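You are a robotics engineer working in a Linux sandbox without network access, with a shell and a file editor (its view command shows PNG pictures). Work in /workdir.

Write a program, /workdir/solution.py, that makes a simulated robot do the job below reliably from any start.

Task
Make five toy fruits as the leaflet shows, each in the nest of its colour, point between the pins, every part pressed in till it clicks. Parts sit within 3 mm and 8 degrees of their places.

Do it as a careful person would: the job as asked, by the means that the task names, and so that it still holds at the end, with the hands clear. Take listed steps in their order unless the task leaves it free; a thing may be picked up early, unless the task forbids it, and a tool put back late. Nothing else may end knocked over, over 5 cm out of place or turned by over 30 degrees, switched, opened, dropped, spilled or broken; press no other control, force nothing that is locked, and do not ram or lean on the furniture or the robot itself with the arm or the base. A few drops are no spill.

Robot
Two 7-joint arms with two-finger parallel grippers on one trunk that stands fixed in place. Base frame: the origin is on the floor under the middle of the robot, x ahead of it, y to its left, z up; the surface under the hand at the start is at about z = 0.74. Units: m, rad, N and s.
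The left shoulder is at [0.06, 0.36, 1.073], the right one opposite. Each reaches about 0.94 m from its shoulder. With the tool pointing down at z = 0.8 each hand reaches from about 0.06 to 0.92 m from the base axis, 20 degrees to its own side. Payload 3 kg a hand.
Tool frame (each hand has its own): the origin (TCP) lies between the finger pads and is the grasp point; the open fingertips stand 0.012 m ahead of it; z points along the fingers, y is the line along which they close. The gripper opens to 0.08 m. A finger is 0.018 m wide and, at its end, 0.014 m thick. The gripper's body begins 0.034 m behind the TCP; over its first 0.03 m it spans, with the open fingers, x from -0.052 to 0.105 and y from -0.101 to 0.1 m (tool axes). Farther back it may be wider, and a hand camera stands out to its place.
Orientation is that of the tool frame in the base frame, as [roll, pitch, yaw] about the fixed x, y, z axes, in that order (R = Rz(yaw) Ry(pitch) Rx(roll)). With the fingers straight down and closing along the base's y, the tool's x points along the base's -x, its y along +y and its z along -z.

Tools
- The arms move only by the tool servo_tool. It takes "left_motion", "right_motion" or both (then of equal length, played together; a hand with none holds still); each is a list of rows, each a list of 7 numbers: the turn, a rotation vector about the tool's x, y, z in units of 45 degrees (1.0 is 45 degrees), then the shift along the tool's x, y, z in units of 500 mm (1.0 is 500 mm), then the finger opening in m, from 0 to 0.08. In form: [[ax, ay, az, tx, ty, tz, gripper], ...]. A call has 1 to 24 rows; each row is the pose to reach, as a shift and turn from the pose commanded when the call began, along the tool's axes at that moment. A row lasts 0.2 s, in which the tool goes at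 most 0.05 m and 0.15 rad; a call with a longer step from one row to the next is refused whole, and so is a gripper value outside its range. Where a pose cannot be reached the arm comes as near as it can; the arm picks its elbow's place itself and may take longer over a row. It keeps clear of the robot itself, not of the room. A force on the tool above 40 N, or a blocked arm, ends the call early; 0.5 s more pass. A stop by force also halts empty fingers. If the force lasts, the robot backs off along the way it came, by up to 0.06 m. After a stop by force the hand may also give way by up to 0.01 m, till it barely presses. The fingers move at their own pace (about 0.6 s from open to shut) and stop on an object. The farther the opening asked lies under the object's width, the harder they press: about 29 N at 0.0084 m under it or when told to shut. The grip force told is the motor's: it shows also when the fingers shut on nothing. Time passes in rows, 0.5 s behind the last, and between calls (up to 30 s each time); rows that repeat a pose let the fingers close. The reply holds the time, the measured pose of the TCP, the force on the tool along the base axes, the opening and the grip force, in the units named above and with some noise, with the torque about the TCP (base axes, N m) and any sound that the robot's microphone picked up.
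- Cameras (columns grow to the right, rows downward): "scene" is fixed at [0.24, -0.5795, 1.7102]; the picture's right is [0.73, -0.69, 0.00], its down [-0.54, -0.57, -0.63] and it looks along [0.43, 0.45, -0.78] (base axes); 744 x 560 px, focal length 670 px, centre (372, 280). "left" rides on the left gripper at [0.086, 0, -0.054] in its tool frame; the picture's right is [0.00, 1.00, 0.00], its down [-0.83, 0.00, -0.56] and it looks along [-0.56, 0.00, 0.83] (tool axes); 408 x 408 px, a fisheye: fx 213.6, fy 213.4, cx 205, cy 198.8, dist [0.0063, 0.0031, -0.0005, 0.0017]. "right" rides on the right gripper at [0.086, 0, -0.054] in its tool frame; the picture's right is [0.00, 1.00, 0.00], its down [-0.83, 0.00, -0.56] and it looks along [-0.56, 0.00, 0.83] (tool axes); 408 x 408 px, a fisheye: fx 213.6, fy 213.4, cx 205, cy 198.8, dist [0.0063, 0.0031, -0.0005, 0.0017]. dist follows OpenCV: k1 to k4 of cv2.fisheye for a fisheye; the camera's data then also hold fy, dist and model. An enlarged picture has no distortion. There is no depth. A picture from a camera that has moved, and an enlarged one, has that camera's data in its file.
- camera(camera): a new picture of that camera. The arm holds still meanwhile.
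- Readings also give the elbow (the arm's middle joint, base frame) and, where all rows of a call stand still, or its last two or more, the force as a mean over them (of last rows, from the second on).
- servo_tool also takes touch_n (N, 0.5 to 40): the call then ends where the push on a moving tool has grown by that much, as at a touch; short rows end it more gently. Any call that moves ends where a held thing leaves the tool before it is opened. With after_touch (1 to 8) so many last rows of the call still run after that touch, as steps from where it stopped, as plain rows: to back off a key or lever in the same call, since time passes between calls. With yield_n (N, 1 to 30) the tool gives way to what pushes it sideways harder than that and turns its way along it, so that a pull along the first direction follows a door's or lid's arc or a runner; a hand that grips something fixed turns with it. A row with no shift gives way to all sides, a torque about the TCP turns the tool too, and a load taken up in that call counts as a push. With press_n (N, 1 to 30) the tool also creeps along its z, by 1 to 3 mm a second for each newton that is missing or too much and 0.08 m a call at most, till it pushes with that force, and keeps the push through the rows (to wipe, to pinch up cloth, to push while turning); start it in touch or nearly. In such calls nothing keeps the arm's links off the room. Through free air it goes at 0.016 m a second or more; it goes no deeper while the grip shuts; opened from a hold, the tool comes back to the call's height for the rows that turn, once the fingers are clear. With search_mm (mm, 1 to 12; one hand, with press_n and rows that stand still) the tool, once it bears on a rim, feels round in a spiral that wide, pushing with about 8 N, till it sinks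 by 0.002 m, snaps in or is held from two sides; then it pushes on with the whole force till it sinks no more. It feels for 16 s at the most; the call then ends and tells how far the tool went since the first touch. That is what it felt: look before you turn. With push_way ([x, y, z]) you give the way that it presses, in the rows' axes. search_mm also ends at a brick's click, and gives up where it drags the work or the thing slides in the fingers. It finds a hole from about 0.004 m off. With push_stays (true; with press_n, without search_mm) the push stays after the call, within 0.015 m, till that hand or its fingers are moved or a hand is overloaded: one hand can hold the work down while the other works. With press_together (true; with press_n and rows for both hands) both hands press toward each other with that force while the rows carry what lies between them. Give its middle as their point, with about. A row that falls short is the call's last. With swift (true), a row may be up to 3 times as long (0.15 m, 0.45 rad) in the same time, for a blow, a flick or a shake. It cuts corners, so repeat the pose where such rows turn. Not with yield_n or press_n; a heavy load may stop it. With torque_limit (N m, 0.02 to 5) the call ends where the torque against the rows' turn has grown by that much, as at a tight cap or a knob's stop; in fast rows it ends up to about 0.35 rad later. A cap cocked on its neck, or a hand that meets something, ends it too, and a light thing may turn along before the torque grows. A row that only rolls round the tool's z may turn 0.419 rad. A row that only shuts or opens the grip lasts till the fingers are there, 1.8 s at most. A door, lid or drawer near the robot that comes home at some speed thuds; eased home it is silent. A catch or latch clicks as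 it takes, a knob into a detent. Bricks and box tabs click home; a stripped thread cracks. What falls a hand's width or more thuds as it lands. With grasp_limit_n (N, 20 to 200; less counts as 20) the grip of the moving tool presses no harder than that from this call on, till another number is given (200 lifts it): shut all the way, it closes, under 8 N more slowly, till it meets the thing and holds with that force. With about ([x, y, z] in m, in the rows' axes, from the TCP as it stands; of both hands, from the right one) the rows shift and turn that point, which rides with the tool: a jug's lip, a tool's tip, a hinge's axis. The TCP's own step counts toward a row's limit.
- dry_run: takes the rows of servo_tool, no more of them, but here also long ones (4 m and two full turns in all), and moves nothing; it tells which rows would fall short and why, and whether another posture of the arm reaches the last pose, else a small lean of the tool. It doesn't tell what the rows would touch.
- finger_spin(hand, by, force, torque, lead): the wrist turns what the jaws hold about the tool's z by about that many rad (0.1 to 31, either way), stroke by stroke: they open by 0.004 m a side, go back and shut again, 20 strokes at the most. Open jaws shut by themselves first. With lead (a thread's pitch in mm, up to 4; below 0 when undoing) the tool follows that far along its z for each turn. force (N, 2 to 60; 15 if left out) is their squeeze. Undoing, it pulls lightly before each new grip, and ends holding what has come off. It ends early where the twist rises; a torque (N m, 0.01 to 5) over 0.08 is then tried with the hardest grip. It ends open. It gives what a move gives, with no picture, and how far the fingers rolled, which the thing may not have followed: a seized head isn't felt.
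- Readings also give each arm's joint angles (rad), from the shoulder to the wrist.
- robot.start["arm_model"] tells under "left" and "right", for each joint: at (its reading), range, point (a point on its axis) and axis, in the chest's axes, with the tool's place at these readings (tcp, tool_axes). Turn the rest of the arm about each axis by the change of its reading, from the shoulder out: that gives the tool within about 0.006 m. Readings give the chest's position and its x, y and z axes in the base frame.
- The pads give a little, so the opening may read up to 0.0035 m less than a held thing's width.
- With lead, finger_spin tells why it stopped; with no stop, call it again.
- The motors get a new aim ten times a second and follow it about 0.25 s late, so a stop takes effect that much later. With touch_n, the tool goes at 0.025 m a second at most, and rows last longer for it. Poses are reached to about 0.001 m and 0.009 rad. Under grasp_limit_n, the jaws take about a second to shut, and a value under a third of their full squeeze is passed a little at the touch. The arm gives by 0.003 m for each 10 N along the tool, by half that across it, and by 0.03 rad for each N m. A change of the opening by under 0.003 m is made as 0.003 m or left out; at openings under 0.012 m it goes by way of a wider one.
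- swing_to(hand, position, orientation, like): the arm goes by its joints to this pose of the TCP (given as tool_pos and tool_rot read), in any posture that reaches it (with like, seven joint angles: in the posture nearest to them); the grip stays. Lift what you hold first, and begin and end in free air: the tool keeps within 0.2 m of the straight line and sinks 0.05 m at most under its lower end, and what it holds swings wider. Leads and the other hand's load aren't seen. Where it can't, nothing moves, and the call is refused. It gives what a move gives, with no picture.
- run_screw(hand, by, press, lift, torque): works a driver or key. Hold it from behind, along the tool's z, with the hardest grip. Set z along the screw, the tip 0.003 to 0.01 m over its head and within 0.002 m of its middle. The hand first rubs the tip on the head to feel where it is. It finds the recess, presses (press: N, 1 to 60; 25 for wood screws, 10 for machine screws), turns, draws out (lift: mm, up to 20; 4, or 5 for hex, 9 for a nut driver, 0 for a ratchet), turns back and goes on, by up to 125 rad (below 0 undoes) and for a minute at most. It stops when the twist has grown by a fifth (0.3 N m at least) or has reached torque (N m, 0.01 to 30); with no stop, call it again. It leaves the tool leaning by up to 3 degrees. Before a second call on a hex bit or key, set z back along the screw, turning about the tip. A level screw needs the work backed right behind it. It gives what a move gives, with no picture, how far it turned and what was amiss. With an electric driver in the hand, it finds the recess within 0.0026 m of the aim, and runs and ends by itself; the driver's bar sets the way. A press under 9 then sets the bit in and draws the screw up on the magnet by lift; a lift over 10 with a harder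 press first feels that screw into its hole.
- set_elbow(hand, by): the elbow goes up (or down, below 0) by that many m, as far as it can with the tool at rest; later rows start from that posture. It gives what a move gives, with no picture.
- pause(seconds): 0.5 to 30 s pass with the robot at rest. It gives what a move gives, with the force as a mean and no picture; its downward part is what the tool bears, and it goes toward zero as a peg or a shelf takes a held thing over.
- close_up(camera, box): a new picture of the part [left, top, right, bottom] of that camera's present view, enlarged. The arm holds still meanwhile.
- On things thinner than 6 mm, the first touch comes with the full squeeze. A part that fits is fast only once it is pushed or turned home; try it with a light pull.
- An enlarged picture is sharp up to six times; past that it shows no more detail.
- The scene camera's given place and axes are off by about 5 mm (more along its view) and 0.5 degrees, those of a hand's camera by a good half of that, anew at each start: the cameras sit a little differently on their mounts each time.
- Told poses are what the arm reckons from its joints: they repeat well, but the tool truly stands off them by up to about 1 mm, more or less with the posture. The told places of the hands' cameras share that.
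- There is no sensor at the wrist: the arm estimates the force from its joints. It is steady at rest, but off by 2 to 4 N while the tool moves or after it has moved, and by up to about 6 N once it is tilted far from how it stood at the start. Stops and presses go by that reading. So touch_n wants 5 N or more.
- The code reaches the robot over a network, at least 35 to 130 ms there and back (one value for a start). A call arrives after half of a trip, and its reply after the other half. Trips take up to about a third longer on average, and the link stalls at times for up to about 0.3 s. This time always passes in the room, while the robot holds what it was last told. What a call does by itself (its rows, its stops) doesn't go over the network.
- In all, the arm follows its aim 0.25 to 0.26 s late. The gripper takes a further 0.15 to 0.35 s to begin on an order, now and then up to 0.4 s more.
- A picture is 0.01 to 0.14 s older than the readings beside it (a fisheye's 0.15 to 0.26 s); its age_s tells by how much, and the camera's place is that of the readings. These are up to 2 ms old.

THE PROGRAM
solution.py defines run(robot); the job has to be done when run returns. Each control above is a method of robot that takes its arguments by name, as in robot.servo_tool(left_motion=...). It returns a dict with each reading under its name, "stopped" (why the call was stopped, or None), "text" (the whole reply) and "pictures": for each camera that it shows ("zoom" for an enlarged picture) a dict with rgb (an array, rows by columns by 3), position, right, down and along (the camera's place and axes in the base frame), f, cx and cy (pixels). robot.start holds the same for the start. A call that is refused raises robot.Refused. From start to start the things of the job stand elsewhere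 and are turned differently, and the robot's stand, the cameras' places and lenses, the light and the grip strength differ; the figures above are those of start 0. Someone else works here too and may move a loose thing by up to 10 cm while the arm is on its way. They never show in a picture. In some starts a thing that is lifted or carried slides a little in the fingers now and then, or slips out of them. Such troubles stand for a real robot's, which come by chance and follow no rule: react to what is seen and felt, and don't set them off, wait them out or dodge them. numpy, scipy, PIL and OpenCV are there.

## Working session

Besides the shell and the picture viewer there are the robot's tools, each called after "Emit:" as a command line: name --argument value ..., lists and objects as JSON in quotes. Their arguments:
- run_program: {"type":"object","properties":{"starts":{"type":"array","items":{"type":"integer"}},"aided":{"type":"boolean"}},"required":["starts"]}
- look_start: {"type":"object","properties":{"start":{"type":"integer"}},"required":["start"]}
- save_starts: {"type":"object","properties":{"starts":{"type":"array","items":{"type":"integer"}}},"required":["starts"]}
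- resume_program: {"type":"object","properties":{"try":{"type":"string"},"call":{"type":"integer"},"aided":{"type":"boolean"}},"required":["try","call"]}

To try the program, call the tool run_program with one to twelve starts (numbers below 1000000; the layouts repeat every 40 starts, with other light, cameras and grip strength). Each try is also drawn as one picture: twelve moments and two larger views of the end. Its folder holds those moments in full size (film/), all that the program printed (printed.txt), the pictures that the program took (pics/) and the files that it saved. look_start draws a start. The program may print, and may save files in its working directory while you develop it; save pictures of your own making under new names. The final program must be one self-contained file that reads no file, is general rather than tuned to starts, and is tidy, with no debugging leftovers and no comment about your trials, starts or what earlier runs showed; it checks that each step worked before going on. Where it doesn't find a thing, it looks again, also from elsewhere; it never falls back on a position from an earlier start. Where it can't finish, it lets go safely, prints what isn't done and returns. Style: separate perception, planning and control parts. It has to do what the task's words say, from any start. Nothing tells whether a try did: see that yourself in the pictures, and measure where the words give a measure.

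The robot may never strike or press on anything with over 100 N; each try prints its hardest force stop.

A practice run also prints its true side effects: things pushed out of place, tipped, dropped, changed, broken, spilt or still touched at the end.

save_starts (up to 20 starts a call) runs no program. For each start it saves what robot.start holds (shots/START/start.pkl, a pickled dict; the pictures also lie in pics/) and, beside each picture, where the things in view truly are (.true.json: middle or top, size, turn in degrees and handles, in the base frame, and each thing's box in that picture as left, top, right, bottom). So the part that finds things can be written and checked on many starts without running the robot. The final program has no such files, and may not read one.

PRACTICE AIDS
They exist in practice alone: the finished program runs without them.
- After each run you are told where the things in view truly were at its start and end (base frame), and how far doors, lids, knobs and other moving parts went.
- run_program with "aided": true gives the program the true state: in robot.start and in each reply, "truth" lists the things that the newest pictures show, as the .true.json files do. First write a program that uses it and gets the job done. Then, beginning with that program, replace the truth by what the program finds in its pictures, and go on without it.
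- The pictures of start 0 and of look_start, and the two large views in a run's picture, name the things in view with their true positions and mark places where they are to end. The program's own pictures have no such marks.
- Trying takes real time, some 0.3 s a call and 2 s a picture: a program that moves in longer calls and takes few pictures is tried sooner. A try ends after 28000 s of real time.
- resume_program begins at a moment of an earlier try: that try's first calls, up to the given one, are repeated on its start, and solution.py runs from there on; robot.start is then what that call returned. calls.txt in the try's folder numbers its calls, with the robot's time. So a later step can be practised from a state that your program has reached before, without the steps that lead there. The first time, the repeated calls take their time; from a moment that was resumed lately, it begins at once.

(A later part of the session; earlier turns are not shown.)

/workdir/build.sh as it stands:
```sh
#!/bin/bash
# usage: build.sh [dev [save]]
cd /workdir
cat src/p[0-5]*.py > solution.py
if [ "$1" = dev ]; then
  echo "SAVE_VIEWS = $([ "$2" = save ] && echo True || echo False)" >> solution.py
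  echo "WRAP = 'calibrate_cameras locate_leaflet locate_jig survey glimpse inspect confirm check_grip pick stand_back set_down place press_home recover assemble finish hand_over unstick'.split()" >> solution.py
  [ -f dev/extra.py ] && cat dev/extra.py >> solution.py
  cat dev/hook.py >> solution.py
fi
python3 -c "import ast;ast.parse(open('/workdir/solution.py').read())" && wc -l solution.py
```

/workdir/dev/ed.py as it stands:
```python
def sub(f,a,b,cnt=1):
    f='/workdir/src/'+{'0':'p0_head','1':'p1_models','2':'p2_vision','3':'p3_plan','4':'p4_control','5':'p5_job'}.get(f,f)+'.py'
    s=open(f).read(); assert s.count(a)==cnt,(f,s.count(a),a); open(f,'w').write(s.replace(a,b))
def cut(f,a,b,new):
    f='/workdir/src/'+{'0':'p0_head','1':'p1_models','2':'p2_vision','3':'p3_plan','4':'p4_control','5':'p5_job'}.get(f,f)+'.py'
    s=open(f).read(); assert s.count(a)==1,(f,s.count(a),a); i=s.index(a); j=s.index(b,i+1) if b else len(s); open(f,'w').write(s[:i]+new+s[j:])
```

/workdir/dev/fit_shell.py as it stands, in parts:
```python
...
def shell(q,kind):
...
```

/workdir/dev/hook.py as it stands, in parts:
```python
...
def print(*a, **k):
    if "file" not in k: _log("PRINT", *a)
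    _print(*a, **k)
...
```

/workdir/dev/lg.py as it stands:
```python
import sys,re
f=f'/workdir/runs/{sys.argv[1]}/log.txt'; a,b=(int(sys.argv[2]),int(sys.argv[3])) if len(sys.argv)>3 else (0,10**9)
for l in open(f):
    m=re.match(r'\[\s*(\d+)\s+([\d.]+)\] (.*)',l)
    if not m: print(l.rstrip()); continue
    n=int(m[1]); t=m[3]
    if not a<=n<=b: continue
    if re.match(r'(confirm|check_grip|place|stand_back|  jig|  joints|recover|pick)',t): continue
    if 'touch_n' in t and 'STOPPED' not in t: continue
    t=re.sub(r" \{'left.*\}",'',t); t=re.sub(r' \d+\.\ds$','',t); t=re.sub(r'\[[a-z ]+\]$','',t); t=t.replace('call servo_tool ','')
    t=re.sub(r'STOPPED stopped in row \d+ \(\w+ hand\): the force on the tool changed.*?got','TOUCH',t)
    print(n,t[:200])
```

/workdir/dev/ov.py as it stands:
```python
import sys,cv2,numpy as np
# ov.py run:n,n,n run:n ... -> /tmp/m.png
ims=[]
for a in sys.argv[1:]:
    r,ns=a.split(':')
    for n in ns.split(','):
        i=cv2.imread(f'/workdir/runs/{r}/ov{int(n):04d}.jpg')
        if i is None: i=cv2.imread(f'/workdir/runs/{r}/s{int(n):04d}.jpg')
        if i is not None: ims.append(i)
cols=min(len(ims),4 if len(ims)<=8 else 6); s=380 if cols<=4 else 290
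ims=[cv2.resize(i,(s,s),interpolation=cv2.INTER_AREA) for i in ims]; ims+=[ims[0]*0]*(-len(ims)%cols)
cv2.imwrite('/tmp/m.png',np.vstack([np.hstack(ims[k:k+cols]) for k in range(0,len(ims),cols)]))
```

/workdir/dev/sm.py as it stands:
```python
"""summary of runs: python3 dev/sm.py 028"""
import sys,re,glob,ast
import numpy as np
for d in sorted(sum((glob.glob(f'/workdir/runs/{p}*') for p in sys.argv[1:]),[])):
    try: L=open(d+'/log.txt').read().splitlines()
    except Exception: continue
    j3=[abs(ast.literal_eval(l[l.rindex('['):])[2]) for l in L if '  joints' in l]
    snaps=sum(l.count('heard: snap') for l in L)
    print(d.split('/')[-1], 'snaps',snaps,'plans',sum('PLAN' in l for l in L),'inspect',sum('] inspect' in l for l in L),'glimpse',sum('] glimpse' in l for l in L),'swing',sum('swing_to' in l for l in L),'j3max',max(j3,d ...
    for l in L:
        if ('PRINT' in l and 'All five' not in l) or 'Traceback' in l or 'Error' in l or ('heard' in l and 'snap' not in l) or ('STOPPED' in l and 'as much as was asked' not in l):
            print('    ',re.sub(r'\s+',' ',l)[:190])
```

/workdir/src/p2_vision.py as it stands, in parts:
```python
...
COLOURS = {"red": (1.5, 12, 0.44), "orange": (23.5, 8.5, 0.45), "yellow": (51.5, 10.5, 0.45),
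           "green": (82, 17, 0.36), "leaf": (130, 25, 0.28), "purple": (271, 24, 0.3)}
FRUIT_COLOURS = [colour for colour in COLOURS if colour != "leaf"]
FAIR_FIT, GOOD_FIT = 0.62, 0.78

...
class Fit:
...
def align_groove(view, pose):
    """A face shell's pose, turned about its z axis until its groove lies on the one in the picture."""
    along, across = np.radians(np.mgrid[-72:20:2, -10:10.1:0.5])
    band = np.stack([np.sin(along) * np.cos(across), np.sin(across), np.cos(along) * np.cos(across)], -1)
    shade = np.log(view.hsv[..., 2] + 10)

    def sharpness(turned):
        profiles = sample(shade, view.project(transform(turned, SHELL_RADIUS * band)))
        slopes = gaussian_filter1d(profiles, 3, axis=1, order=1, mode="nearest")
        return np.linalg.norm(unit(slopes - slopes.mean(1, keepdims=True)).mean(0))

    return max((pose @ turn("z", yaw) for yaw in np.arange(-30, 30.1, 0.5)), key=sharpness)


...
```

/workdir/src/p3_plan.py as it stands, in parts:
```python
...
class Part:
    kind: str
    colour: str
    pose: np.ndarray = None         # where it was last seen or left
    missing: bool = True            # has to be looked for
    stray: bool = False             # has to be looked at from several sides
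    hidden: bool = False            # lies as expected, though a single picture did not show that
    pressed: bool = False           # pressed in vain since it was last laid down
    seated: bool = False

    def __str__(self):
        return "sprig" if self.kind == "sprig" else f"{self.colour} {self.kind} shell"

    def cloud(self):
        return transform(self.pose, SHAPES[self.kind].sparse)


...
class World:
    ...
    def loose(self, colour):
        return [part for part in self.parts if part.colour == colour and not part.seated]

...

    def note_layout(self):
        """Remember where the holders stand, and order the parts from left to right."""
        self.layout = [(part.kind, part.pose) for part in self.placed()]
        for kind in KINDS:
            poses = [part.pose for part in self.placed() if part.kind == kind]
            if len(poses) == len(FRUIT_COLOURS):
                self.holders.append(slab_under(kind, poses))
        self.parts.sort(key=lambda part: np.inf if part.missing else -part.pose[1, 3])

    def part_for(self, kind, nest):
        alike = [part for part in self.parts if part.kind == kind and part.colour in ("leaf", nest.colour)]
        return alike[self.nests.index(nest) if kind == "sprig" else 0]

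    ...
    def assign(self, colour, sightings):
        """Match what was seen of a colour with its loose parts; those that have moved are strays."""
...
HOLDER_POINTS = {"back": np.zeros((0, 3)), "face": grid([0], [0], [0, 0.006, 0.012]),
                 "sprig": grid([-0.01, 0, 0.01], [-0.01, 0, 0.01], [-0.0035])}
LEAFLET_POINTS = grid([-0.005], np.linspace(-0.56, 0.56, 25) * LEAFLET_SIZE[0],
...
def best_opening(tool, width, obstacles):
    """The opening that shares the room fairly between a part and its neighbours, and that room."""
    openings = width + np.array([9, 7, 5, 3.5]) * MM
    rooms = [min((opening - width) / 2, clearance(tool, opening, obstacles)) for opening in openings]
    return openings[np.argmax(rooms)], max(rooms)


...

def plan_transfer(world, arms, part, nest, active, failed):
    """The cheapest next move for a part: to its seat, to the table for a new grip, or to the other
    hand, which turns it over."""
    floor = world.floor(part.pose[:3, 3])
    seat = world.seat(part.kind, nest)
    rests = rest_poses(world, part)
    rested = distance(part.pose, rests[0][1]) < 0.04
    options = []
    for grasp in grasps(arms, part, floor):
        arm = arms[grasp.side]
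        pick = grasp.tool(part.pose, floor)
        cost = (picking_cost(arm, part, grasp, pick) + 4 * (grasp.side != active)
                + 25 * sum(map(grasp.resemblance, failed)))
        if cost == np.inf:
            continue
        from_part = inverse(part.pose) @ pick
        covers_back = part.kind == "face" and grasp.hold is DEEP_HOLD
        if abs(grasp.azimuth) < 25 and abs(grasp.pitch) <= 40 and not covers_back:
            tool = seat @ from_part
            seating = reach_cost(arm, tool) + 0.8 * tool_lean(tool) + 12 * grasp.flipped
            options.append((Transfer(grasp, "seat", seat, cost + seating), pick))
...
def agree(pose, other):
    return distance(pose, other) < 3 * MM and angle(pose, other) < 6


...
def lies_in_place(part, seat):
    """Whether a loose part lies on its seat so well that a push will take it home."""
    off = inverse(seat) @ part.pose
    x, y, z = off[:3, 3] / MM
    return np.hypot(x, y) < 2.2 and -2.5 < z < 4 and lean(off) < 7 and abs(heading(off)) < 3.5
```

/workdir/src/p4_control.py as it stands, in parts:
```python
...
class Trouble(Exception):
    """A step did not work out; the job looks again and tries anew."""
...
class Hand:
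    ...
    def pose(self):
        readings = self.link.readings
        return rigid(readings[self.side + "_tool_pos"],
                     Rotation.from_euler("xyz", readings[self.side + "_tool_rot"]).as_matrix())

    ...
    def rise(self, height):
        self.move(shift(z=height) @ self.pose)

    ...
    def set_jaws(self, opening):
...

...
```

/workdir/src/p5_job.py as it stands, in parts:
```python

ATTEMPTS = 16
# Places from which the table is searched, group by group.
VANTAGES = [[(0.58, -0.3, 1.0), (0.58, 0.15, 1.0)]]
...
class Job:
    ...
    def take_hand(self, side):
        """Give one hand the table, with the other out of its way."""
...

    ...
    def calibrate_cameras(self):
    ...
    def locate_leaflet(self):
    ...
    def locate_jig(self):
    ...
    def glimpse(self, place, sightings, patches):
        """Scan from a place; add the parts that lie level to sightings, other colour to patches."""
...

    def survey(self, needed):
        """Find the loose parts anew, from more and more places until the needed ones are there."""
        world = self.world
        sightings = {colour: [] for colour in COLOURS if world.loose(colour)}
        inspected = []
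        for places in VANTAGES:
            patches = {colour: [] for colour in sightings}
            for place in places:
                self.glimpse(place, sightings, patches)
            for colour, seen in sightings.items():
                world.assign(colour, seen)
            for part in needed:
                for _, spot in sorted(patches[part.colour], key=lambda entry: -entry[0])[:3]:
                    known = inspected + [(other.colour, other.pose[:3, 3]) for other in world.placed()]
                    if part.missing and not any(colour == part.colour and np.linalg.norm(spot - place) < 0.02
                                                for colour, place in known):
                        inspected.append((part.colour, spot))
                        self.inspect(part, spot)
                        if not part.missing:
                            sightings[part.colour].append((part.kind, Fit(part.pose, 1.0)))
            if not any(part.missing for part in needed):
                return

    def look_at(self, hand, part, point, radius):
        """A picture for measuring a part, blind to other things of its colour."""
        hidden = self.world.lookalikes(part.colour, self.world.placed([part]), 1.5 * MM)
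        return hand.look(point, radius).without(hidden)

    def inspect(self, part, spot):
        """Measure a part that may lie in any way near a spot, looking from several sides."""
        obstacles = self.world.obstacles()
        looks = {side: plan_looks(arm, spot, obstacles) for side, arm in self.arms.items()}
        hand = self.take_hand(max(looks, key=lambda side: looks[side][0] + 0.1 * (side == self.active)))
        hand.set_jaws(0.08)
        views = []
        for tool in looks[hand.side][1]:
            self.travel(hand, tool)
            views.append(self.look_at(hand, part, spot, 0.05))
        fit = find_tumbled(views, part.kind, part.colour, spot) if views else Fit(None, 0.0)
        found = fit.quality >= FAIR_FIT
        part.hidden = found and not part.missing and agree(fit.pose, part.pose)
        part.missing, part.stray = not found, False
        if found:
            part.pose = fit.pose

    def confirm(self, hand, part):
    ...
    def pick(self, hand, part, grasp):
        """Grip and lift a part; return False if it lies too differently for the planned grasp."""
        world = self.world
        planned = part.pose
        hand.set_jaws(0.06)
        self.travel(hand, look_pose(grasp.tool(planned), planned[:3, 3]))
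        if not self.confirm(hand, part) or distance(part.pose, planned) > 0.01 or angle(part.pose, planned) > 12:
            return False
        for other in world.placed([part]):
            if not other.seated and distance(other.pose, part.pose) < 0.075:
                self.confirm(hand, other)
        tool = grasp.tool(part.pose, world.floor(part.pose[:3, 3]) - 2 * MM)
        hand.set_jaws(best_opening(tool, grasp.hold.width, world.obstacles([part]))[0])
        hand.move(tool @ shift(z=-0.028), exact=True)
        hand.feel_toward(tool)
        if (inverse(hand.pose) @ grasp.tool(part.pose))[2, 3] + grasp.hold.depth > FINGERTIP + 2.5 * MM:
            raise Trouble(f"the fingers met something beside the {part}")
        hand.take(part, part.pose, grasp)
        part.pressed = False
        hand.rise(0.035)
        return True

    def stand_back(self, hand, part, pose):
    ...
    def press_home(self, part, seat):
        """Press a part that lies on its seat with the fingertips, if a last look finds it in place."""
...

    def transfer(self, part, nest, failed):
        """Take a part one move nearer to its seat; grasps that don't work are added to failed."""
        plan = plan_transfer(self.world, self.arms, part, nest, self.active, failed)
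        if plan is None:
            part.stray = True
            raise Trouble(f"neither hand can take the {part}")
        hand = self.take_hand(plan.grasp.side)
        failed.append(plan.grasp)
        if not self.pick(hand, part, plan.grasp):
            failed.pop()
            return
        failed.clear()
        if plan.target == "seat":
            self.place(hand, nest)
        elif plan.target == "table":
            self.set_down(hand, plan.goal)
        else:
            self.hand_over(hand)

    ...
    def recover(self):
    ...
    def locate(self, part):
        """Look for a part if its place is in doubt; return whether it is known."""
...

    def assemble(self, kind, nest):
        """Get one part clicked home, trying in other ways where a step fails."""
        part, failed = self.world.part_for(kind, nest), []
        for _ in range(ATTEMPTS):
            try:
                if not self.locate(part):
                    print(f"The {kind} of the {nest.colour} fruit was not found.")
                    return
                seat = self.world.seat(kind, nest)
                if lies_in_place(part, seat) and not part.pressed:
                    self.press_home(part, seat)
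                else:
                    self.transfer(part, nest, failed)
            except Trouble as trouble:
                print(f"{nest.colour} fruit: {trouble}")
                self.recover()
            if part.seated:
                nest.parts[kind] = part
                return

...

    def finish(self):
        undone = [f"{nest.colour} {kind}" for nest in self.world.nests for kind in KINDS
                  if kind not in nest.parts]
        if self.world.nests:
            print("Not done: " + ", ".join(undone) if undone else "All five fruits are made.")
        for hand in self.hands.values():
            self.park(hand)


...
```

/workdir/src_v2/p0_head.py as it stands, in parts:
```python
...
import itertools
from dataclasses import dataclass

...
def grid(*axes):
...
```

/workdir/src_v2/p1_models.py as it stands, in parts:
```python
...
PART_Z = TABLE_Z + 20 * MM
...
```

View /tmp/m.png

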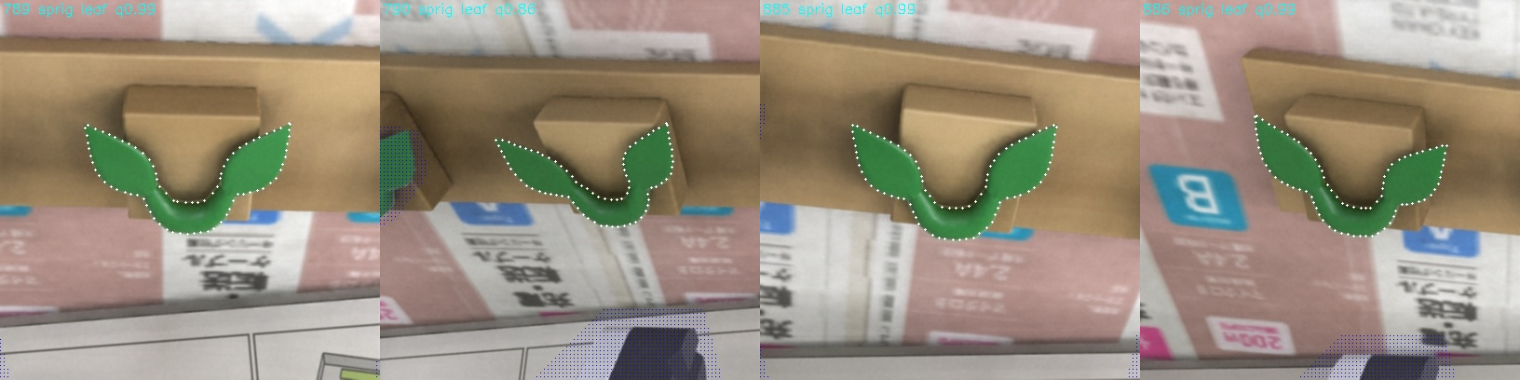

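```bash
cd /workdir && cp -r src src_v3 && cd dev && python3 - <<'E'
from ed import *
sub('0','from dataclasses import dataclass','from dataclasses import dataclass, field')
sub('2','FAIR_FIT, GOOD_FIT = 0.62, 0.78','POOR_FIT, FAIR_FIT, GOOD_FIT = 0.3, 0.62, 0.78')
sub('2','np.mgrid[-72:20:2, -10:10.1:0.5]','np.mgrid[-62:30:2, -13:13.1:0.5]')
sub('2','gaussian_filter1d(profiles, 3, axis=1, order=1, mode="nearest")','gaussian_filter1d(profiles, 4, axis=1, order=1)[:, 6:-6]')
sub('3','''    seated: bool = False

    def __str__''','''    seated: bool = False
    failed: list = field(default_factory=list)      # grasps that did not get hold of it

    def __str__''')
sub('3','grid([-0.01, 0, 0.01], [-0.01, 0, 0.01], [-0.0035])','grid([-0.016, -0.003, 0.01], [-0.014, 0, 0.014], [-0.004])')
sub('3','''    def note_layout(self):''','''    def joints(self):
        return sum(len(nest.parts) for nest in self.nests)

    def steps(self):
        """The steps that can be taken now, in the leaflet's order: one whole fruit, then the
        other four kind by kind."""
        return [(kind, nest) for batch in (self.nests[:1], self.nests[1:])
                for stage, kind in enumerate(KINDS) for nest in batch if len(nest.parts) == stage]

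    def note_layout(self):''')
sub('3','def plan_transfer(world, arms, part, nest, active, failed):','def plan_transfer(world, arms, part, nest, active):')
sub('3','sum(map(grasp.resemblance, failed))','sum(map(grasp.resemblance, part.failed))')
sub('5','ATTEMPTS = 16\n','PATIENCE = 16       # moves spent on a step before it is put off, and again before it is given up\n')
cut('5','    def survey(self, needed):','    def look_at(','''    def survey(self, needed):
        """Find the loose parts anew, from more and more places until the needed ones are there."""
        world = self.world
        sightings = {colour: [] for colour in COLOURS if world.loose(colour)}
        inspected = []
        for places in VANTAGES:
            patches = {colour: [] for colour in sightings}
            for place in places:
                self.glimpse(place, sightings, patches)
            for colour, seen in sightings.items():
                world.assign(colour, seen)
            for part in needed:
                if part.missing and self.search(part, patches[part.colour], inspected):
                    sightings[part.colour].append((part.kind, Fit(part.pose, 1.0)))
            if not any(part.missing for part in needed):
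                return
        # A part that shows clearly nowhere is half hidden, as a sprig is that stands in a shell.
        for part, _, fit in sorted(inspected, key=lambda entry: -entry[2].quality):
            if part.missing and fit.quality >= POOR_FIT:
                part.pose, part.missing, part.hidden = fit.pose, False, True

    def search(self, part, patches, inspected):
        """Inspect the likeliest patches, and the place where a part was lost, until it is found."""
        spots = [spot for _, spot in sorted(patches, key=lambda entry: -entry[0])[:3]]
        spots += [] if part.pose is None else [np.r_[part.pose[:2, 3], PART_Z]]
        for spot in spots:
            known = [place for other, place, _ in inspected if other is part]
            known += [other.pose[:3, 3] for other in self.world.loose(part.colour) if not other.missing]
            if all(np.linalg.norm(spot - place) > 0.02 for place in known):
                inspected.append((part, spot, self.inspect(part, spot)))
                if not part.missing:
                    return True
        return False

''')
sub('5','''        found = fit.quality >= FAIR_FIT
        part.hidden = found and not part.missing and agree(fit.pose, part.pose)
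        part.missing, part.stray = not found, False
        if found:
            part.pose = fit.pose
''','''        part.hidden = fit.quality >= POOR_FIT and not part.missing and agree(fit.pose, part.pose)
        part.missing, part.stray = not (part.hidden or fit.quality >= FAIR_FIT), False
        if not part.missing:
            part.pose = fit.pose
        return fit
''')
cut('5','    def transfer(self, part, nest, failed):','        if plan.target == "seat"','''    def transfer(self, part, nest):
        """Take a part one move nearer to its seat."""
        plan = plan_transfer(self.world, self.arms, part, nest, self.active)
        if plan is None:
            part.stray = True
            raise Trouble(f"neither hand can take the {part}")
        hand = self.take_hand(plan.grasp.side)
        if not self.pick(hand, part, plan.grasp):
            return
        if self.link.clicks < self.world.joints():
            raise Trouble(f"a joint popped as the {part} was lifted")
''')
sub('5','''        hand.set_jaws(best_opening(''','''        part.failed.append(grasp)
        hand.set_jaws(best_opening(''')
sub('5','''        part.pressed = False
        hand.rise(0.035)
''','''        part.pressed = False
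        hand.rise(0.035)
        part.failed.clear()
''')
cut('5','    def assemble(self, kind, nest):','    def finish(self):','''    def advance(self, kind, nest):
        """Make the next move toward getting a part clicked home; return whether it was found."""
        part = self.world.part_for(kind, nest)
        if not self.locate(part):
            print(f"The {kind} of the {nest.colour} fruit was not found.")
            return False
        seat = self.world.seat(kind, nest)
        if lies_in_place(part, seat) and not part.pressed:
            self.press_home(part, seat)
        else:
            self.transfer(part, nest)
        if part.seated:
            nest.parts[kind] = part
        return True

    def review(self):
        """After a joint was heard to pop, go over the topmost parts until the loose one is found."""
        for nest in self.world.nests:
            if nest.parts and self.link.clicks < self.world.joints():
                kind, part = nest.parts.popitem()
                seat, part.seated, part.pressed = part.pose, False, False
                self.press_home(part, seat)
                if part.pressed:
                    part.pose, part.seated, part.stray, nest.parts[kind] = seat, True, False, part
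        self.link.clicks = max(self.link.clicks, self.world.joints())

    def work(self):
        world = self.world
        self.calibrate_cameras()
        self.locate_leaflet()
        self.locate_jig()
        self.survey(world.parts)
        world.note_layout()
        moves = Counter()
        while True:
            try:
                self.review()
                steps = [step for step in world.steps() if moves[step] < 2 * PATIENCE]
                if not steps:
                    return
                step = min(steps, key=lambda step: moves[step] >= PATIENCE)
                moves[step] += 1
                if not self.advance(*step):
                    moves[step] += PATIENCE
            except Trouble as trouble:
                print(f"Trouble: {trouble}")
                self.recover()

''')
sub('0','from dataclasses import','from collections import Counter\nfrom dataclasses import')
E
cd .. && sed -i 's/recover assemble finish/recover advance finish/' build.sh && python3 /tmp/g.py | tail -1 && cat dev/extra.py | head -8
```

```text
final -0.4320203005578161 0.7484857780465559 3.5423055862338435

# ---- experiment: every part is let go once, at a random row of its first carry ----
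import os
_rng = np.random.default_rng()
_dropped = set()
DROP_KINDS = globals().get('DROP_KINDS', ('back', 'sprig', 'face'))
_play = Hand.play
def _play2(self, steps, **options):
```

```bash
cd /workdir && for d in runs/0*; do if [ -f $d/log.txt ] && ! grep -q DROP $d/log.txt; then n=$(grep -c "slipped out" $d/log.txt); s=$(grep -c "heard: snap" $d/log.txt); echo -n "$(basename $d):$n/$s "; fi; done; echo; ./build.sh dev
```

```text
013_start7:1/11 014_start0:0/9 014_start1:0/16 014_start2:3/6 014_start3:0/13 014_start4:0/12 014_start5:0/15 015_start2:0/0 016_start2:0/0 017_start2:0/0 018_start1:0/0 018_start7:0/0 019_start7:0/0 020_start2:0/15 020_start3:0/15 021_start1:1/1 022_start3:2/0 023_start3:0/0 024_start3:0/3 025_start3:0/0 026_start3:0/0 027_start3:0/0 028_start0:0/15 028_start4:0/15 028_start5:0/16 028_start6:0/15 028_start8:1/13 028_start9:0/15 029_start8:0/15 030_start4:0/1 030_start8:0/1 031_start4:0/4 031_start8:0/3 032_start8:0/0 033_start8:0/0 034_start8:0/0 035_start8:0/1 036_start8:0/1 037_start8:0/0 038_start8:0/1 039_start8:1/1 040_start8:0/1 041_start10:0/15 041_start11:0/15 041_start12:0/13 041_start13:0/15 041_start14:0/15 041_start15:0/15 042_start13:0/15 042_start4:0/15 043_start16:0/15 043_start17:0/15 
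1826 solution.py
```

Emit:
run_program --starts '[3,7]' --aided true

```text
start 3: the program ran to its end; ended at 6187 s after 4136 calls; force stops 1, the hardest at 54 N; side effects: none; picture: runs/045_start3/film.png
truly, at the start (base frame, m): orange back shell middle [0.657, 0.139, 0.752], turned -70.0 degrees; dark leaf sprig middle [0.778, -0.061, 0.758], turned -87.0 degrees; orange face shell middle [0.831, -0.408, 0.768], turned -97.0 degrees; yellow back shell middle [0.771, 0.064, 0.752], turned -110.0 degrees; dark leaf sprig middle [0.777, -0.122, 0.758], turned -98.0 degrees; yellow face shell middle [0.899, -0.42, 0.768], turned -42.0 degrees; red back shell middle [0.656, 0.079, 0.752], turned -25.0 degrees; dark leaf sprig middle [0.775, -0.185, 0.758], turned -89.0 degrees; red face shell middle [0.768, -0.418, 0.768], turned -67.0 degrees; purple back shell middle [0.765, 0.128, 0.752], turned 65.0 degrees; dark leaf sprig middle [0.774, -0.248, 0.758], turned -83.0 degrees; purple face shell middle [0.794, -0.481, 0.768], turned -127.0 degrees; green back shell middle [0.712, 0.099, 0.752], turned -155.0 degrees; dark leaf sprig middle [0.772, -0.308, 0.758], turned -94.0 degrees; green face shell middle [0.857, -0.466, 0.768], turned -62.0 degrees; sprig rest middle [0.775, -0.185, 0.748], turned -91.0 degrees
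truly, at the end (base frame, m): orange back shell middle [0.678, -0.06, 0.762], turned -92.0 degrees; dark leaf sprig middle [0.655, -0.06, 0.771], turned -90.0 degrees; orange face shell middle [0.678, -0.06, 0.78], turned -91.0 degrees; yellow back shell middle [0.534, -0.132, 0.748], turned 89.0 degrees; dark leaf sprig middle [0.786, -0.124, 0.758], turned -96.0 degrees; yellow face shell middle [0.899, -0.42, 0.768], turned -42.0 degrees; red back shell middle [0.562, -0.054, 0.752], turned -92.0 degrees; dark leaf sprig middle [0.538, -0.053, 0.747], turned -93.0 degrees; red face shell middle [0.554, -0.054, 0.767], turned -94.0 degrees; purple back shell middle [0.678, -0.246, 0.762], turned -91.0 degrees; dark leaf sprig middle [0.655, -0.246, 0.771], turned -91.0 degrees; purple face shell middle [0.678, -0.246, 0.78], turned -92.0 degrees; green back shell middle [0.678, -0.308, 0.762], turned -94.0 degrees; dark leaf sprig middle [0.655, -0.307, 0.771], turned -92.0 degrees; green face shell middle [0.678, -0.308, 0.78], turned -93.0 degrees; blender jug middle [0.615, 0.7, 0.776], turned -90.0 degrees
ngers
Trouble: the green back shell slipped out of the fingers
Trouble: the sprig slipped out of the fingers
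Trouble: the fingers missed the sprig
Trouble: the fingers missed the sprig
Trouble: the fingers met something beside the sprig
Trouble: the fingers missed the sprig
Trouble: the fingers met something beside the sprig
Trouble: the fingers met something beside the sprig
Trouble: the sprig slipped out of the fingers
Trouble: the right arm fell short
While recovering: the red face shell slipped out of the fingers
Trouble: the red face shell has shifted in the fingers
Trouble: the red face shell has shifted in the fingers
Trouble: the red face shell has shifted in the fingers
Trouble: the red face shell has shifted in the fingers
Trouble: the red face shell has shifted in the fingers
Trouble: the red face shell has shifted in the fingers
Trouble: the red face shell has shifted in the fingers
Trouble: the red face shell has shifted in the fingers
Trouble: the red face shell has shifted in the fingers
Trouble: the green face shell slipped out of the fingers
Trouble: the fingers met something beside the yellow back shell
Trouble: the fingers met something beside the yellow back shell
Trouble: the fingers met something beside the yellow back shell
Trouble: the fingers met something beside the yellow back shell
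Trouble: the fingers met something beside the yellow back shell
Trouble: the fingers met something beside the yellow back shell
Trouble: the fingers met something beside the yellow back shell
Trouble: the fingers met something beside the yellow back shell
Trouble: the yellow back shell slipped out of the fingers
Trouble: the red face shell has shifted in the fingers
Trouble: the red face shell has shifted in the fingers
Trouble: the red face shell has shifted in the fingers
Trouble: the red face shell has shifted in the fingers
Trouble: the right arm fell short
While recovering: the right arm fell short
While recovering: the right arm fell short
While recovering: the right arm fell short
Trouble: servo_tool was refused: row 1 steps farther than a row can; nothing moved
Trouble: the right arm fell short
Trouble: the right arm fell short
Trouble: the right arm fell short
Trouble: the right arm fell short
Trouble: the right arm fell short
Trouble: the right arm fell short
Trouble: the right arm fell short
Trouble: the right arm fell short
Not done: yellow back, yellow sprig, yellow face, red face
Not done: the right arm fell short
calls 4136 time 6187.3

start 7: the program ran to its end; ended at 1512 s after 1049 calls; force stops 1, the hardest at 65 N; side effects: none; picture: runs/045_start7/film.png
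truly, at the start (base frame, m): orange back shell middle [0.506, 0.132, 0.752], turned -79.0 degrees; dark leaf sprig middle [0.779, -0.048, 0.758], turned -93.0 degrees; orange face shell middle [0.632, -0.484, 0.768], turned -130.0 degrees; yellow back shell middle [0.607, 0.039, 0.752], turned -119.0 degrees; dark leaf sprig middle [0.771, -0.108, 0.758], turned -104.0 degrees; yellow face shell middle [0.683, -0.531, 0.768], turned -75.0 degrees; red back shell middle [0.496, 0.072, 0.752], turned -34.0 degrees; dark leaf sprig middle [0.763, -0.171, 0.758], turned -95.0 degrees; red face shell middle [0.573, -0.459, 0.768], turned -100.0 degrees; purple back shell middle [0.611, 0.104, 0.752], turned 56.0 degrees; dark leaf sprig middle [0.755, -0.233, 0.758], turned -89.0 degrees; purple face shell middle [0.561, -0.526, 0.768], turned -160.0 degrees; green back shell middle [0.554, 0.083, 0.752], turned -164.0 degrees; dark leaf sprig middle [0.747, -0.293, 0.758], turned -100.0 degrees; green face shell middle [0.622, -0.546, 0.768], turned -95.0 degrees; sprig rest middle [0.763, -0.17, 0.748], turned -97.0 degrees
truly, at the end (base frame, m): orange back shell middle [0.628, -0.11, 0.762], turned -88.0 degrees; dark leaf sprig middle [0.605, -0.111, 0.771], turned -87.0 degrees; orange face shell middle [0.628, -0.11, 0.78], turned -87.0 degrees; yellow back shell middle [0.628, -0.172, 0.762], turned -89.0 degrees; dark leaf sprig middle [0.605, -0.172, 0.771], turned -90.0 degrees; yellow face shell middle [0.628, -0.172, 0.78], turned -90.0 degrees; red back shell middle [0.628, -0.234, 0.762], turned -90.0 degrees; dark leaf sprig middle [0.605, -0.234, 0.771], turned -90.0 degrees; red face shell middle [0.628, -0.234, 0.78], turned -87.0 degrees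; dark leaf sprig middle [0.605, -0.296, 0.771], turned -90.0 degrees; purple face shell middle [0.628, -0.296, 0.78], turned -90.0 degrees; green back shell middle [0.628, -0.358, 0.762], turned -87.0 degrees; dark leaf sprig middle [0.605, -0.359, 0.771], turned -87.0 degrees; green face shell middle [0.628, -0.358, 0.78], turned -85.0 degrees; peg board middle [0.618, -0.509, 0.756], turned -110.0 degrees; blender jug middle [0.565, 0.65, 0.776], turned -90.0 degrees
Trouble: the orange back shell slipped out of the fingers
Trouble: the orange face shell slipped out of the fingers
Trouble: the orange face shell has shifted in the fingers
Trouble: the right arm stopped in row 1 (right hand): the force on the tool passed its limit at 65 N (the readings are from after the stop); the commanded pose is now the measured one
Trouble: the purple back shell slipped out of the fingers
Trouble: the sprig slipped out of the fingers
Trouble: the sprig slipped out of the fingers
Trouble: the red face shell slipped out of the fingers
All five fruits are made.
calls 1049 time 1512.3
```

```bash
cd /workdir && python3 dev/sm.py 045_start3 | cut -c1-170 | head -100
```

```text
045_start3 snaps 12 plans 95 inspect 88 glimpse 139 swing 23 j3max 2.705 [4136 6187.3] END cpu 1108.404082162
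     [ 186 236.5] PRINT Trouble: the yellow back shell slipped out of the fingers
     [ 315 410.6] call servo_tool {} STOPPED stopped in row 3 (right hand): the held thing left the tool; the commanded pose is now the measured one [] [0.4, 1.0, -1.9] [
     [ 315 410.6] PRINT Trouble: the yellow back shell slipped out of the fingers
     [ 383 520.9] PRINT Trouble: the fingers missed the yellow back shell
     [ 427 628.8] PRINT Trouble: the fingers met something beside the yellow back shell
     [ 595 894.4] PRINT Trouble: the fingers met something beside the yellow back shell
     [ 608 922.3] PRINT Trouble: the fingers met something beside the yellow back shell
     [ 640 999.1] PRINT Trouble: the fingers missed the yellow back shell
     [ 667 1061.1] PRINT Trouble: the fingers met something beside the yellow back shell
     [ 683 1088.4] PRINT Trouble: the red back shell slipped out of the fingers
     [1661 2267.3] PRINT Trouble: the purple back shell slipped out of the fingers
     [1775 2453.7] PRINT Trouble: the green back shell slipped out of the fingers
     [1953 2750.4] PRINT Trouble: the sprig slipped out of the fingers
     [2038 2853.9] PRINT Trouble: the fingers missed the sprig
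     [2065 2904.5] PRINT Trouble: the fingers missed the sprig
     [2076 2922.9] PRINT Trouble: the fingers met something beside the sprig
     [2090 2949.4] call servo_tool {} STOPPED stopped in row 2 (right hand): the force on the tool passed its limit at 54 N (the readings are from after the stop); the co
     [2091 2951.0] PRINT Trouble: the fingers missed the sprig
     [2106 2979.1] PRINT Trouble: the fingers met something beside the sprig
     [2118 2999.6] PRINT Trouble: the fingers met something beside the sprig
     [2224 3163.3] PRINT Trouble: the sprig slipped out of the fingers
     [2369 3379.9] PRINT Trouble: the right arm fell short
     [2371 3383.2] call servo_tool {} STOPPED stopped in row 3 (right hand): the held thing left the tool; the commanded pose is now the measured one [] [0.9, 1.7, 0.7] [
     [2371 3383.2] PRINT While recovering: the red face shell slipped out of the fingers
     [2422 3464.3] call servo_tool {} ['heard: pop'] [1.4, 0.9, -1.1] [0.6765, -0.1875, 0.8162] 0.0324
     [2425 3466.7] PRINT Trouble: the red face shell has shifted in the fingers
     [2453 3526.7] PRINT Trouble: the red face shell has shifted in the fingers
     [2517 3629.6] PRINT Trouble: the red face shell has shifted in the fingers
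     [2588 3751.7] PRINT Trouble: the red face shell has shifted in the fingers
     [2625 3836.4] PRINT Trouble: the red face shell has shifted in the fingers
     [2660 3918.7] PRINT Trouble: the red face shell has shifted in the fingers
     [2697 4003.6] PRINT Trouble: the red face shell has shifted in the fingers
     [2858 4247.6] PRINT Trouble: the red face shell has shifted in the fingers
     [2924 4351.9] PRINT Trouble: the red face shell has shifted in the fingers
     [3094 4587.8] PRINT Trouble: the green face shell slipped out of the fingers
     [3302 4848.5] PRINT Trouble: the fingers met something beside the yellow back shell
     [3328 4908.0] PRINT Trouble: the fingers met something beside the yellow back shell
     [3341 4936.1] PRINT Trouble: the fingers met something beside the yellow back shell
     [3370 5005.3] PRINT Trouble: the fingers met something beside the yellow back shell
     [3400 5074.7] PRINT Trouble: the fingers met something beside the yellow back shell
     [3426 5133.6] PRINT Trouble: the fingers met something beside the yellow back shell
     [3438 5157.6] PRINT Trouble: the fingers met something beside the yellow back shell
     [3466 5220.5] PRINT Trouble: the fingers met something beside the yellow back shell
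     [3492 5280.2] call servo_tool {} STOPPED stopped in row 3 (right hand): the held thing left the tool; the commanded pose is now the measured one [] [-0.5, 1.0, -0.2]
     [3492 5280.2] PRINT Trouble: the yellow back shell slipped out of the fingers
     [3760 5644.2] PRINT Trouble: the red face shell has shifted in the fingers
     [3788 5705.7] PRINT Trouble: the red face shell has shifted in the fingers
     [3853 5805.7] PRINT Trouble: the red face shell has shifted in the fingers
     [4053 6055.8] PRINT Trouble: the red face shell has shifted in the fingers
     [4084 6124.1] PRINT Trouble: the right arm fell short
     [4088 6128.8] PRINT While recovering: the right arm fell short
     [4092 6133.4] PRINT While recovering: the right arm fell short
     [4096 6138.1] PRINT While recovering: the right arm fell short
     [4099 6141.4] PRINT Trouble: servo_tool was refused: row 1 steps farther than a row can; nothing moved
     [4103 6147.3] PRINT Trouble: the right arm fell short
     [4107 6152.4] PRINT Trouble: the right arm fell short
     [4111 6157.4] PRINT Trouble: the right arm fell short
     [4115 6162.5] PRINT Trouble: the right arm fell short
     [4119 6167.0] PRINT Trouble: the right arm fell short
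     [4123 6171.4] PRINT Trouble: the right arm fell short
     [4127 6175.9] PRINT Trouble: the right arm fell short
     [4131 6180.7] PRINT Trouble: the right arm fell short
     [4132 6182.8] PRINT Not done: yellow back, yellow sprig, yellow face, red face
     [4135 6185.2] PRINT Not done: the right arm fell short
```

```bash
cd /workdir && python3 dev/lg.py 045_start3 176 690 | grep -v "glimpse\|find1 [a-z]* \(red\|purple\|green\|orange\|leaf\)\|find1 face yellow\|pause\|swing_to" | cut -c1-160
```

```text
183   grip d[0.  0.3 6.4] r[  0.1 179.8  -0.1] 0.033
185 DROP yellow back shell (629.9,-121.5,820.6) h180.0 l179.8
186 PRINT Trouble: the yellow back shell slipped out of the fingers
187 advance back yellow
187 survey 
201   find1 back yellow q0.55 (740.8,-99.3,746.0) h-110.5 l18.3 ERR [ 2.6 -6.6 -2.2] yaw -12.5 
221 inspect yellow back shell 
230   find3 back yellow q0.59 (737.1,-99.2,740.1) h81.7 l159.2 ERR [ 0.7  0.3 -8.1] yaw 179.7 
230 inspect yellow back shell 
240   find3 back yellow q0.61 (737.2,-99.3,740.1) h83.5 l156.9 ERR [ 0.6  0.3 -7.9] yaw -178.5 
240 inspect yellow back shell 
284   find1 back yellow q0.47 (745.3,-101.3,738.7) h95.6 l16.5 ERR [ 8.  -1.7 -9.4] yaw -166.4 
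301 PLAN yellow back shell at (737.2,-99.3,740.1) h83.5 l156.9: right EXTRA az90 p-160  -> table cost 312
307   find1 back yellow q0.36 (734.7,-99.8,743.0) h71.1 l156.8 ERR [-1.1 -0.4 -5.4] yaw 169.1 
315    {} STOPPED stopped in row 3 (right hand): the held thing left the tool; the commanded pose is now the measured one [] [0.4, 1.0, -1.9] [0.7374, -0.0963, 
315 PRINT Trouble: the yellow back shell slipped out of the fingers
317 advance back yellow
317 survey 
331   find1 back yellow q0.55 (742.4,-94.9,744.0) h-112.4 l18.3 ERR [ 3.1 -4.2 -6.3] yaw -16.4 
350 inspect yellow back shell 
357   find3 back yellow q0.62 (736.0,-96.1,740.4) h81.4 l155.1 ERR [-1.5  1.5 -9.7] yaw 177.4 
357 PLAN yellow back shell at (736.0,-96.1,740.4) h81.4 l155.1: right EXTRA az90 p-155 F -> table cost 341
363   find1 back yellow q0.64 (735.9,-96.4,740.5) h84.3 l150.9 ERR [-1.7  1.2 -9.4] yaw -179.7 
363 advance back yellow
363 inspect yellow back shell 
372   find3 back yellow q0.57 (736.2,-96.5,740.1) h81.2 l154.2 ERR [ -1.3   1.  -10. ] yaw 177.2 
372 PLAN yellow back shell at (736.2,-96.5,740.1) h81.2 l154.2: right EXTRA az90 p-155 F -> table cost 339
376   find1 back yellow q0.63 (734.9,-96.3,741.0) h83.6 l151.4 ERR [-2.7  1.2 -9. ] yaw 179.6 
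383 PRINT Trouble: the fingers missed the yellow back shell
386 advance back yellow
386 PLAN yellow back shell at (734.9,-96.3,741.0) h83.6 l151.4: right EXTRA az-66 p155 F -> table cost 360
391   find1 back yellow q0.53 (734.9,-90.1,737.2) h82.6 l152.0 ERR [ -2.7   1.4 -10.8] yaw 175.6 
391 advance back yellow
391 inspect yellow back shell 
402   find3 back yellow q0.64 (737.8,-91.2,740.0) h87.3 l162.5 ERR [-0.   0.4 -8.1] yaw -179.7 
402 PLAN yellow back shell at (737.8,-91.2,740.0) h87.3 l162.5: right EXTRA az-66 p170 F -> table cost 345
406   find1 back yellow q0.49 (734.9,-90.3,738.0) h85.3 l164.6 ERR [ -2.8   1.3 -10. ] yaw 178.3 
406 advance back yellow
406 inspect yellow back shell 
417   find3 back yellow q0.60 (738.0,-91.0,739.9) h87.5 l162.8 ERR [ 0.1  0.6 -8.2] yaw -179.5 
417 PLAN yellow back shell at (738.0,-91.0,739.9) h87.5 l162.8: right EXTRA az-66 p170 F -> table cost 341
421   find1 back yellow q0.51 (734.9,-90.2,737.7) h85.0 l165.0 ERR [ -2.8   1.3 -10.4] yaw 178.0 
427    {'touch_n': 7} TOUCH [] [0.8, 0.5, 1.0] [0.7397, -0.0852, 0.7635] 0.0418
427 PRINT Trouble: the fingers met something beside the yellow back shell
429 advance back yellow
429 PLAN yellow back shell at (738.0,-91.0,739.9) h87.5 l162.8: right EXTRA az90 p-170  -> table cost 348
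432   find1 back yellow q0.36 (732.1,-90.8,740.5) h71.7 l164.2 ERR [-4.8  0.6 -7.9] yaw 164.7 
432 advance back yellow
432 inspect yellow back shell 
443   find3 back yellow q0.47 (737.7,-91.2,740.2) h-131.1 l156.8 ERR [-2.5 -5.7 -6.4] yaw -38.1 
443 survey 
473 inspect yellow back shell 
483   find3 back yellow q0.53 (737.8,-91.1,740.0) h88.9 l162.9 ERR [-0.2  0.5 -8.1] yaw -178.1 
483 survey 
495   find1 back yellow q0.47 (737.7,-93.2,750.4) h-106.1 l16.9 ERR [-1.3 -8.7  2.2] yaw -13.1 
514 inspect yellow back shell 
524   find3 back yellow q0.62 (737.5,-91.2,740.1) h87.4 l161.1 ERR [-0.4  0.4 -8. ] yaw -179.6 
524 survey 
555 PLAN yellow back shell at (736.1,-90.1,741.1) h87.8 l179.0: right EXTRA az-66 p-175 F -> table cost 294
561   find1 back yellow q0.61 (736.7,-90.5,739.1) h85.6 l177.6 ERR [-1.   1.1 -8.9] yaw 178.6 
561 advance back yellow
561 inspect yellow back shell 
572   find3 back yellow q0.64 (737.9,-91.3,739.9) h86.9 l160.7 ERR [ 0.1  0.3 -8.2] yaw 179.9 
572 PLAN yellow back shell at (737.9,-91.3,739.9) h86.9 l160.7: right EXTRA az90 p-170  -> table cost 358
576   find1 back yellow q0.37 (731.1,-89.9,739.7) h73.5 l162.6 ERR [-5.9  1.5 -8.7] yaw 166.5 
576 advance back yellow
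576 inspect yellow back shell 
587   find3 back yellow q0.56 (737.8,-91.1,739.7) h87.8 l161.1 ERR [-0.1  0.5 -8.4] yaw -179.2 
587 PLAN yellow back shell at (737.8,-91.1,739.7) h87.8 l161.1: right EXTRA az90 p-170  -> table cost 353
591   find1 back yellow q0.40 (731.2,-90.3,739.8) h69.2 l162.7 ERR [-5.6  1.1 -8.6] yaw 162.2 
595    {'touch_n': 7} TOUCH [] [0.6, 0.3, 1.8] [0.7404, -0.088, 0.7539] 0.0438
595 PRINT Trouble: the fingers met something beside the yellow back shell
597 advance back yellow
597 PLAN yellow back shell at (737.8,-91.1,739.7) h87.8 l161.1: right EXTRA az-66 p165  -> table cost 381
602   find1 back yellow q0.67 (736.9,-90.8,740.6) h85.6 l160.3 ERR [-0.8  0.8 -7.7] yaw 178.6 
608    {'touch_n': 7} TOUCH [] [0.6, 1.0, 1.2] [0.7366, -0.0818, 0.7651] 0.0418
608 PRINT Trouble: the fingers met something beside the yellow back shell
610 advance back yellow
610 PLAN yellow back shell at (736.9,-90.8,740.6) h85.6 l160.3: right EXTRA az66 p-160  -> table cost 358
616   find1 back yellow q0.54 (735.8,-91.3,738.2) h88.4 l161.4 ERR [ -2.1   0.3 -10. ] yaw -178.6 
616 advance back yellow
616 inspect yellow back shell 
628   find3 back yellow q0.64 (737.7,-91.1,739.7) h87.3 l162.0 ERR [-0.1  0.5 -8.3] yaw -179.7 
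628 PLAN yellow back shell at (737.7,-91.1,739.7) h87.3 l162.0: right EXTRA az90 p-165 F -> table cost 372
632   find1 back yellow q0.66 (737.0,-91.0,740.6) h89.6 l158.7 ERR [-1.   0.6 -7.3] yaw -177.4 
640 PRINT Trouble: the fingers missed the yellow back shell
643 advance back yellow
643 PLAN yellow back shell at (737.0,-91.0,740.6) h89.6 l158.7: right EXTRA az-66 p160 F -> table cost 373
648   find1 back yellow q0.48 (734.4,-86.9,736.5) h85.4 l160.9 ERR [ -3.3   0.7 -11.5] yaw 175.4 
648 advance back yellow
648 inspect yellow back shell 
659   find3 back yellow q0.63 (738.0,-87.9,739.7) h90.1 l162.6 ERR [ 0.  -0.3 -8.4] yaw -179.9 
659 PLAN yellow back shell at (738.0,-87.9,739.7) h90.1 l162.6: right EXTRA az66 p-160 F -> table cost 384
663   find1 back yellow q0.63 (738.6,-87.6,739.2) h90.6 l161.1 ERR [ 0.6  0.  -8.8] yaw -179.4 
667    {'touch_n': 7} TOUCH [] [1.3, 0.2, 0.4] [0.7426, -0.0887, 0.7725] 0.042
667 PRINT Trouble: the fingers met something beside the yellow back shell
669 advance back red
669 PLAN red back shell at (655.4,76.0,759.4) h64.4 l1.5: right DEEP_HOLD az0 p0  -> seat cost 2
680   grip d[0.6 0.4 6.6] r[  0.4 179.9   0.3] 0.0329
682 DROP red back shell (646.8,-10.3,829.5) h-136.7 l179.9
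683 PRINT Trouble: the red back shell slipped out of the fingers
684 advance back red
684 survey 
```

```bash
cd /workdir && python3 dev/ov.py 045_start3:201,226,228,230,307,363,602,663
```

```text
[ WARN:0@0.011] global loadsave.cpp:275 findDecoder imread_('/workdir/runs/045_start3/ov0226.jpg'): can't open/read file: check file path/integrity
[ WARN:0@0.011] global loadsave.cpp:275 findDecoder imread_('/workdir/runs/045_start3/s0226.jpg'): can't open/read file: check file path/integrity
[ WARN:0@0.011] global loadsave.cpp:275 findDecoder imread_('/workdir/runs/045_start3/ov0228.jpg'): can't open/read file: check file path/integrity
[ WARN:0@0.011] global loadsave.cpp:275 findDecoder imread_('/workdir/runs/045_start3/s0228.jpg'): can't open/read file: check file path/integrity
```

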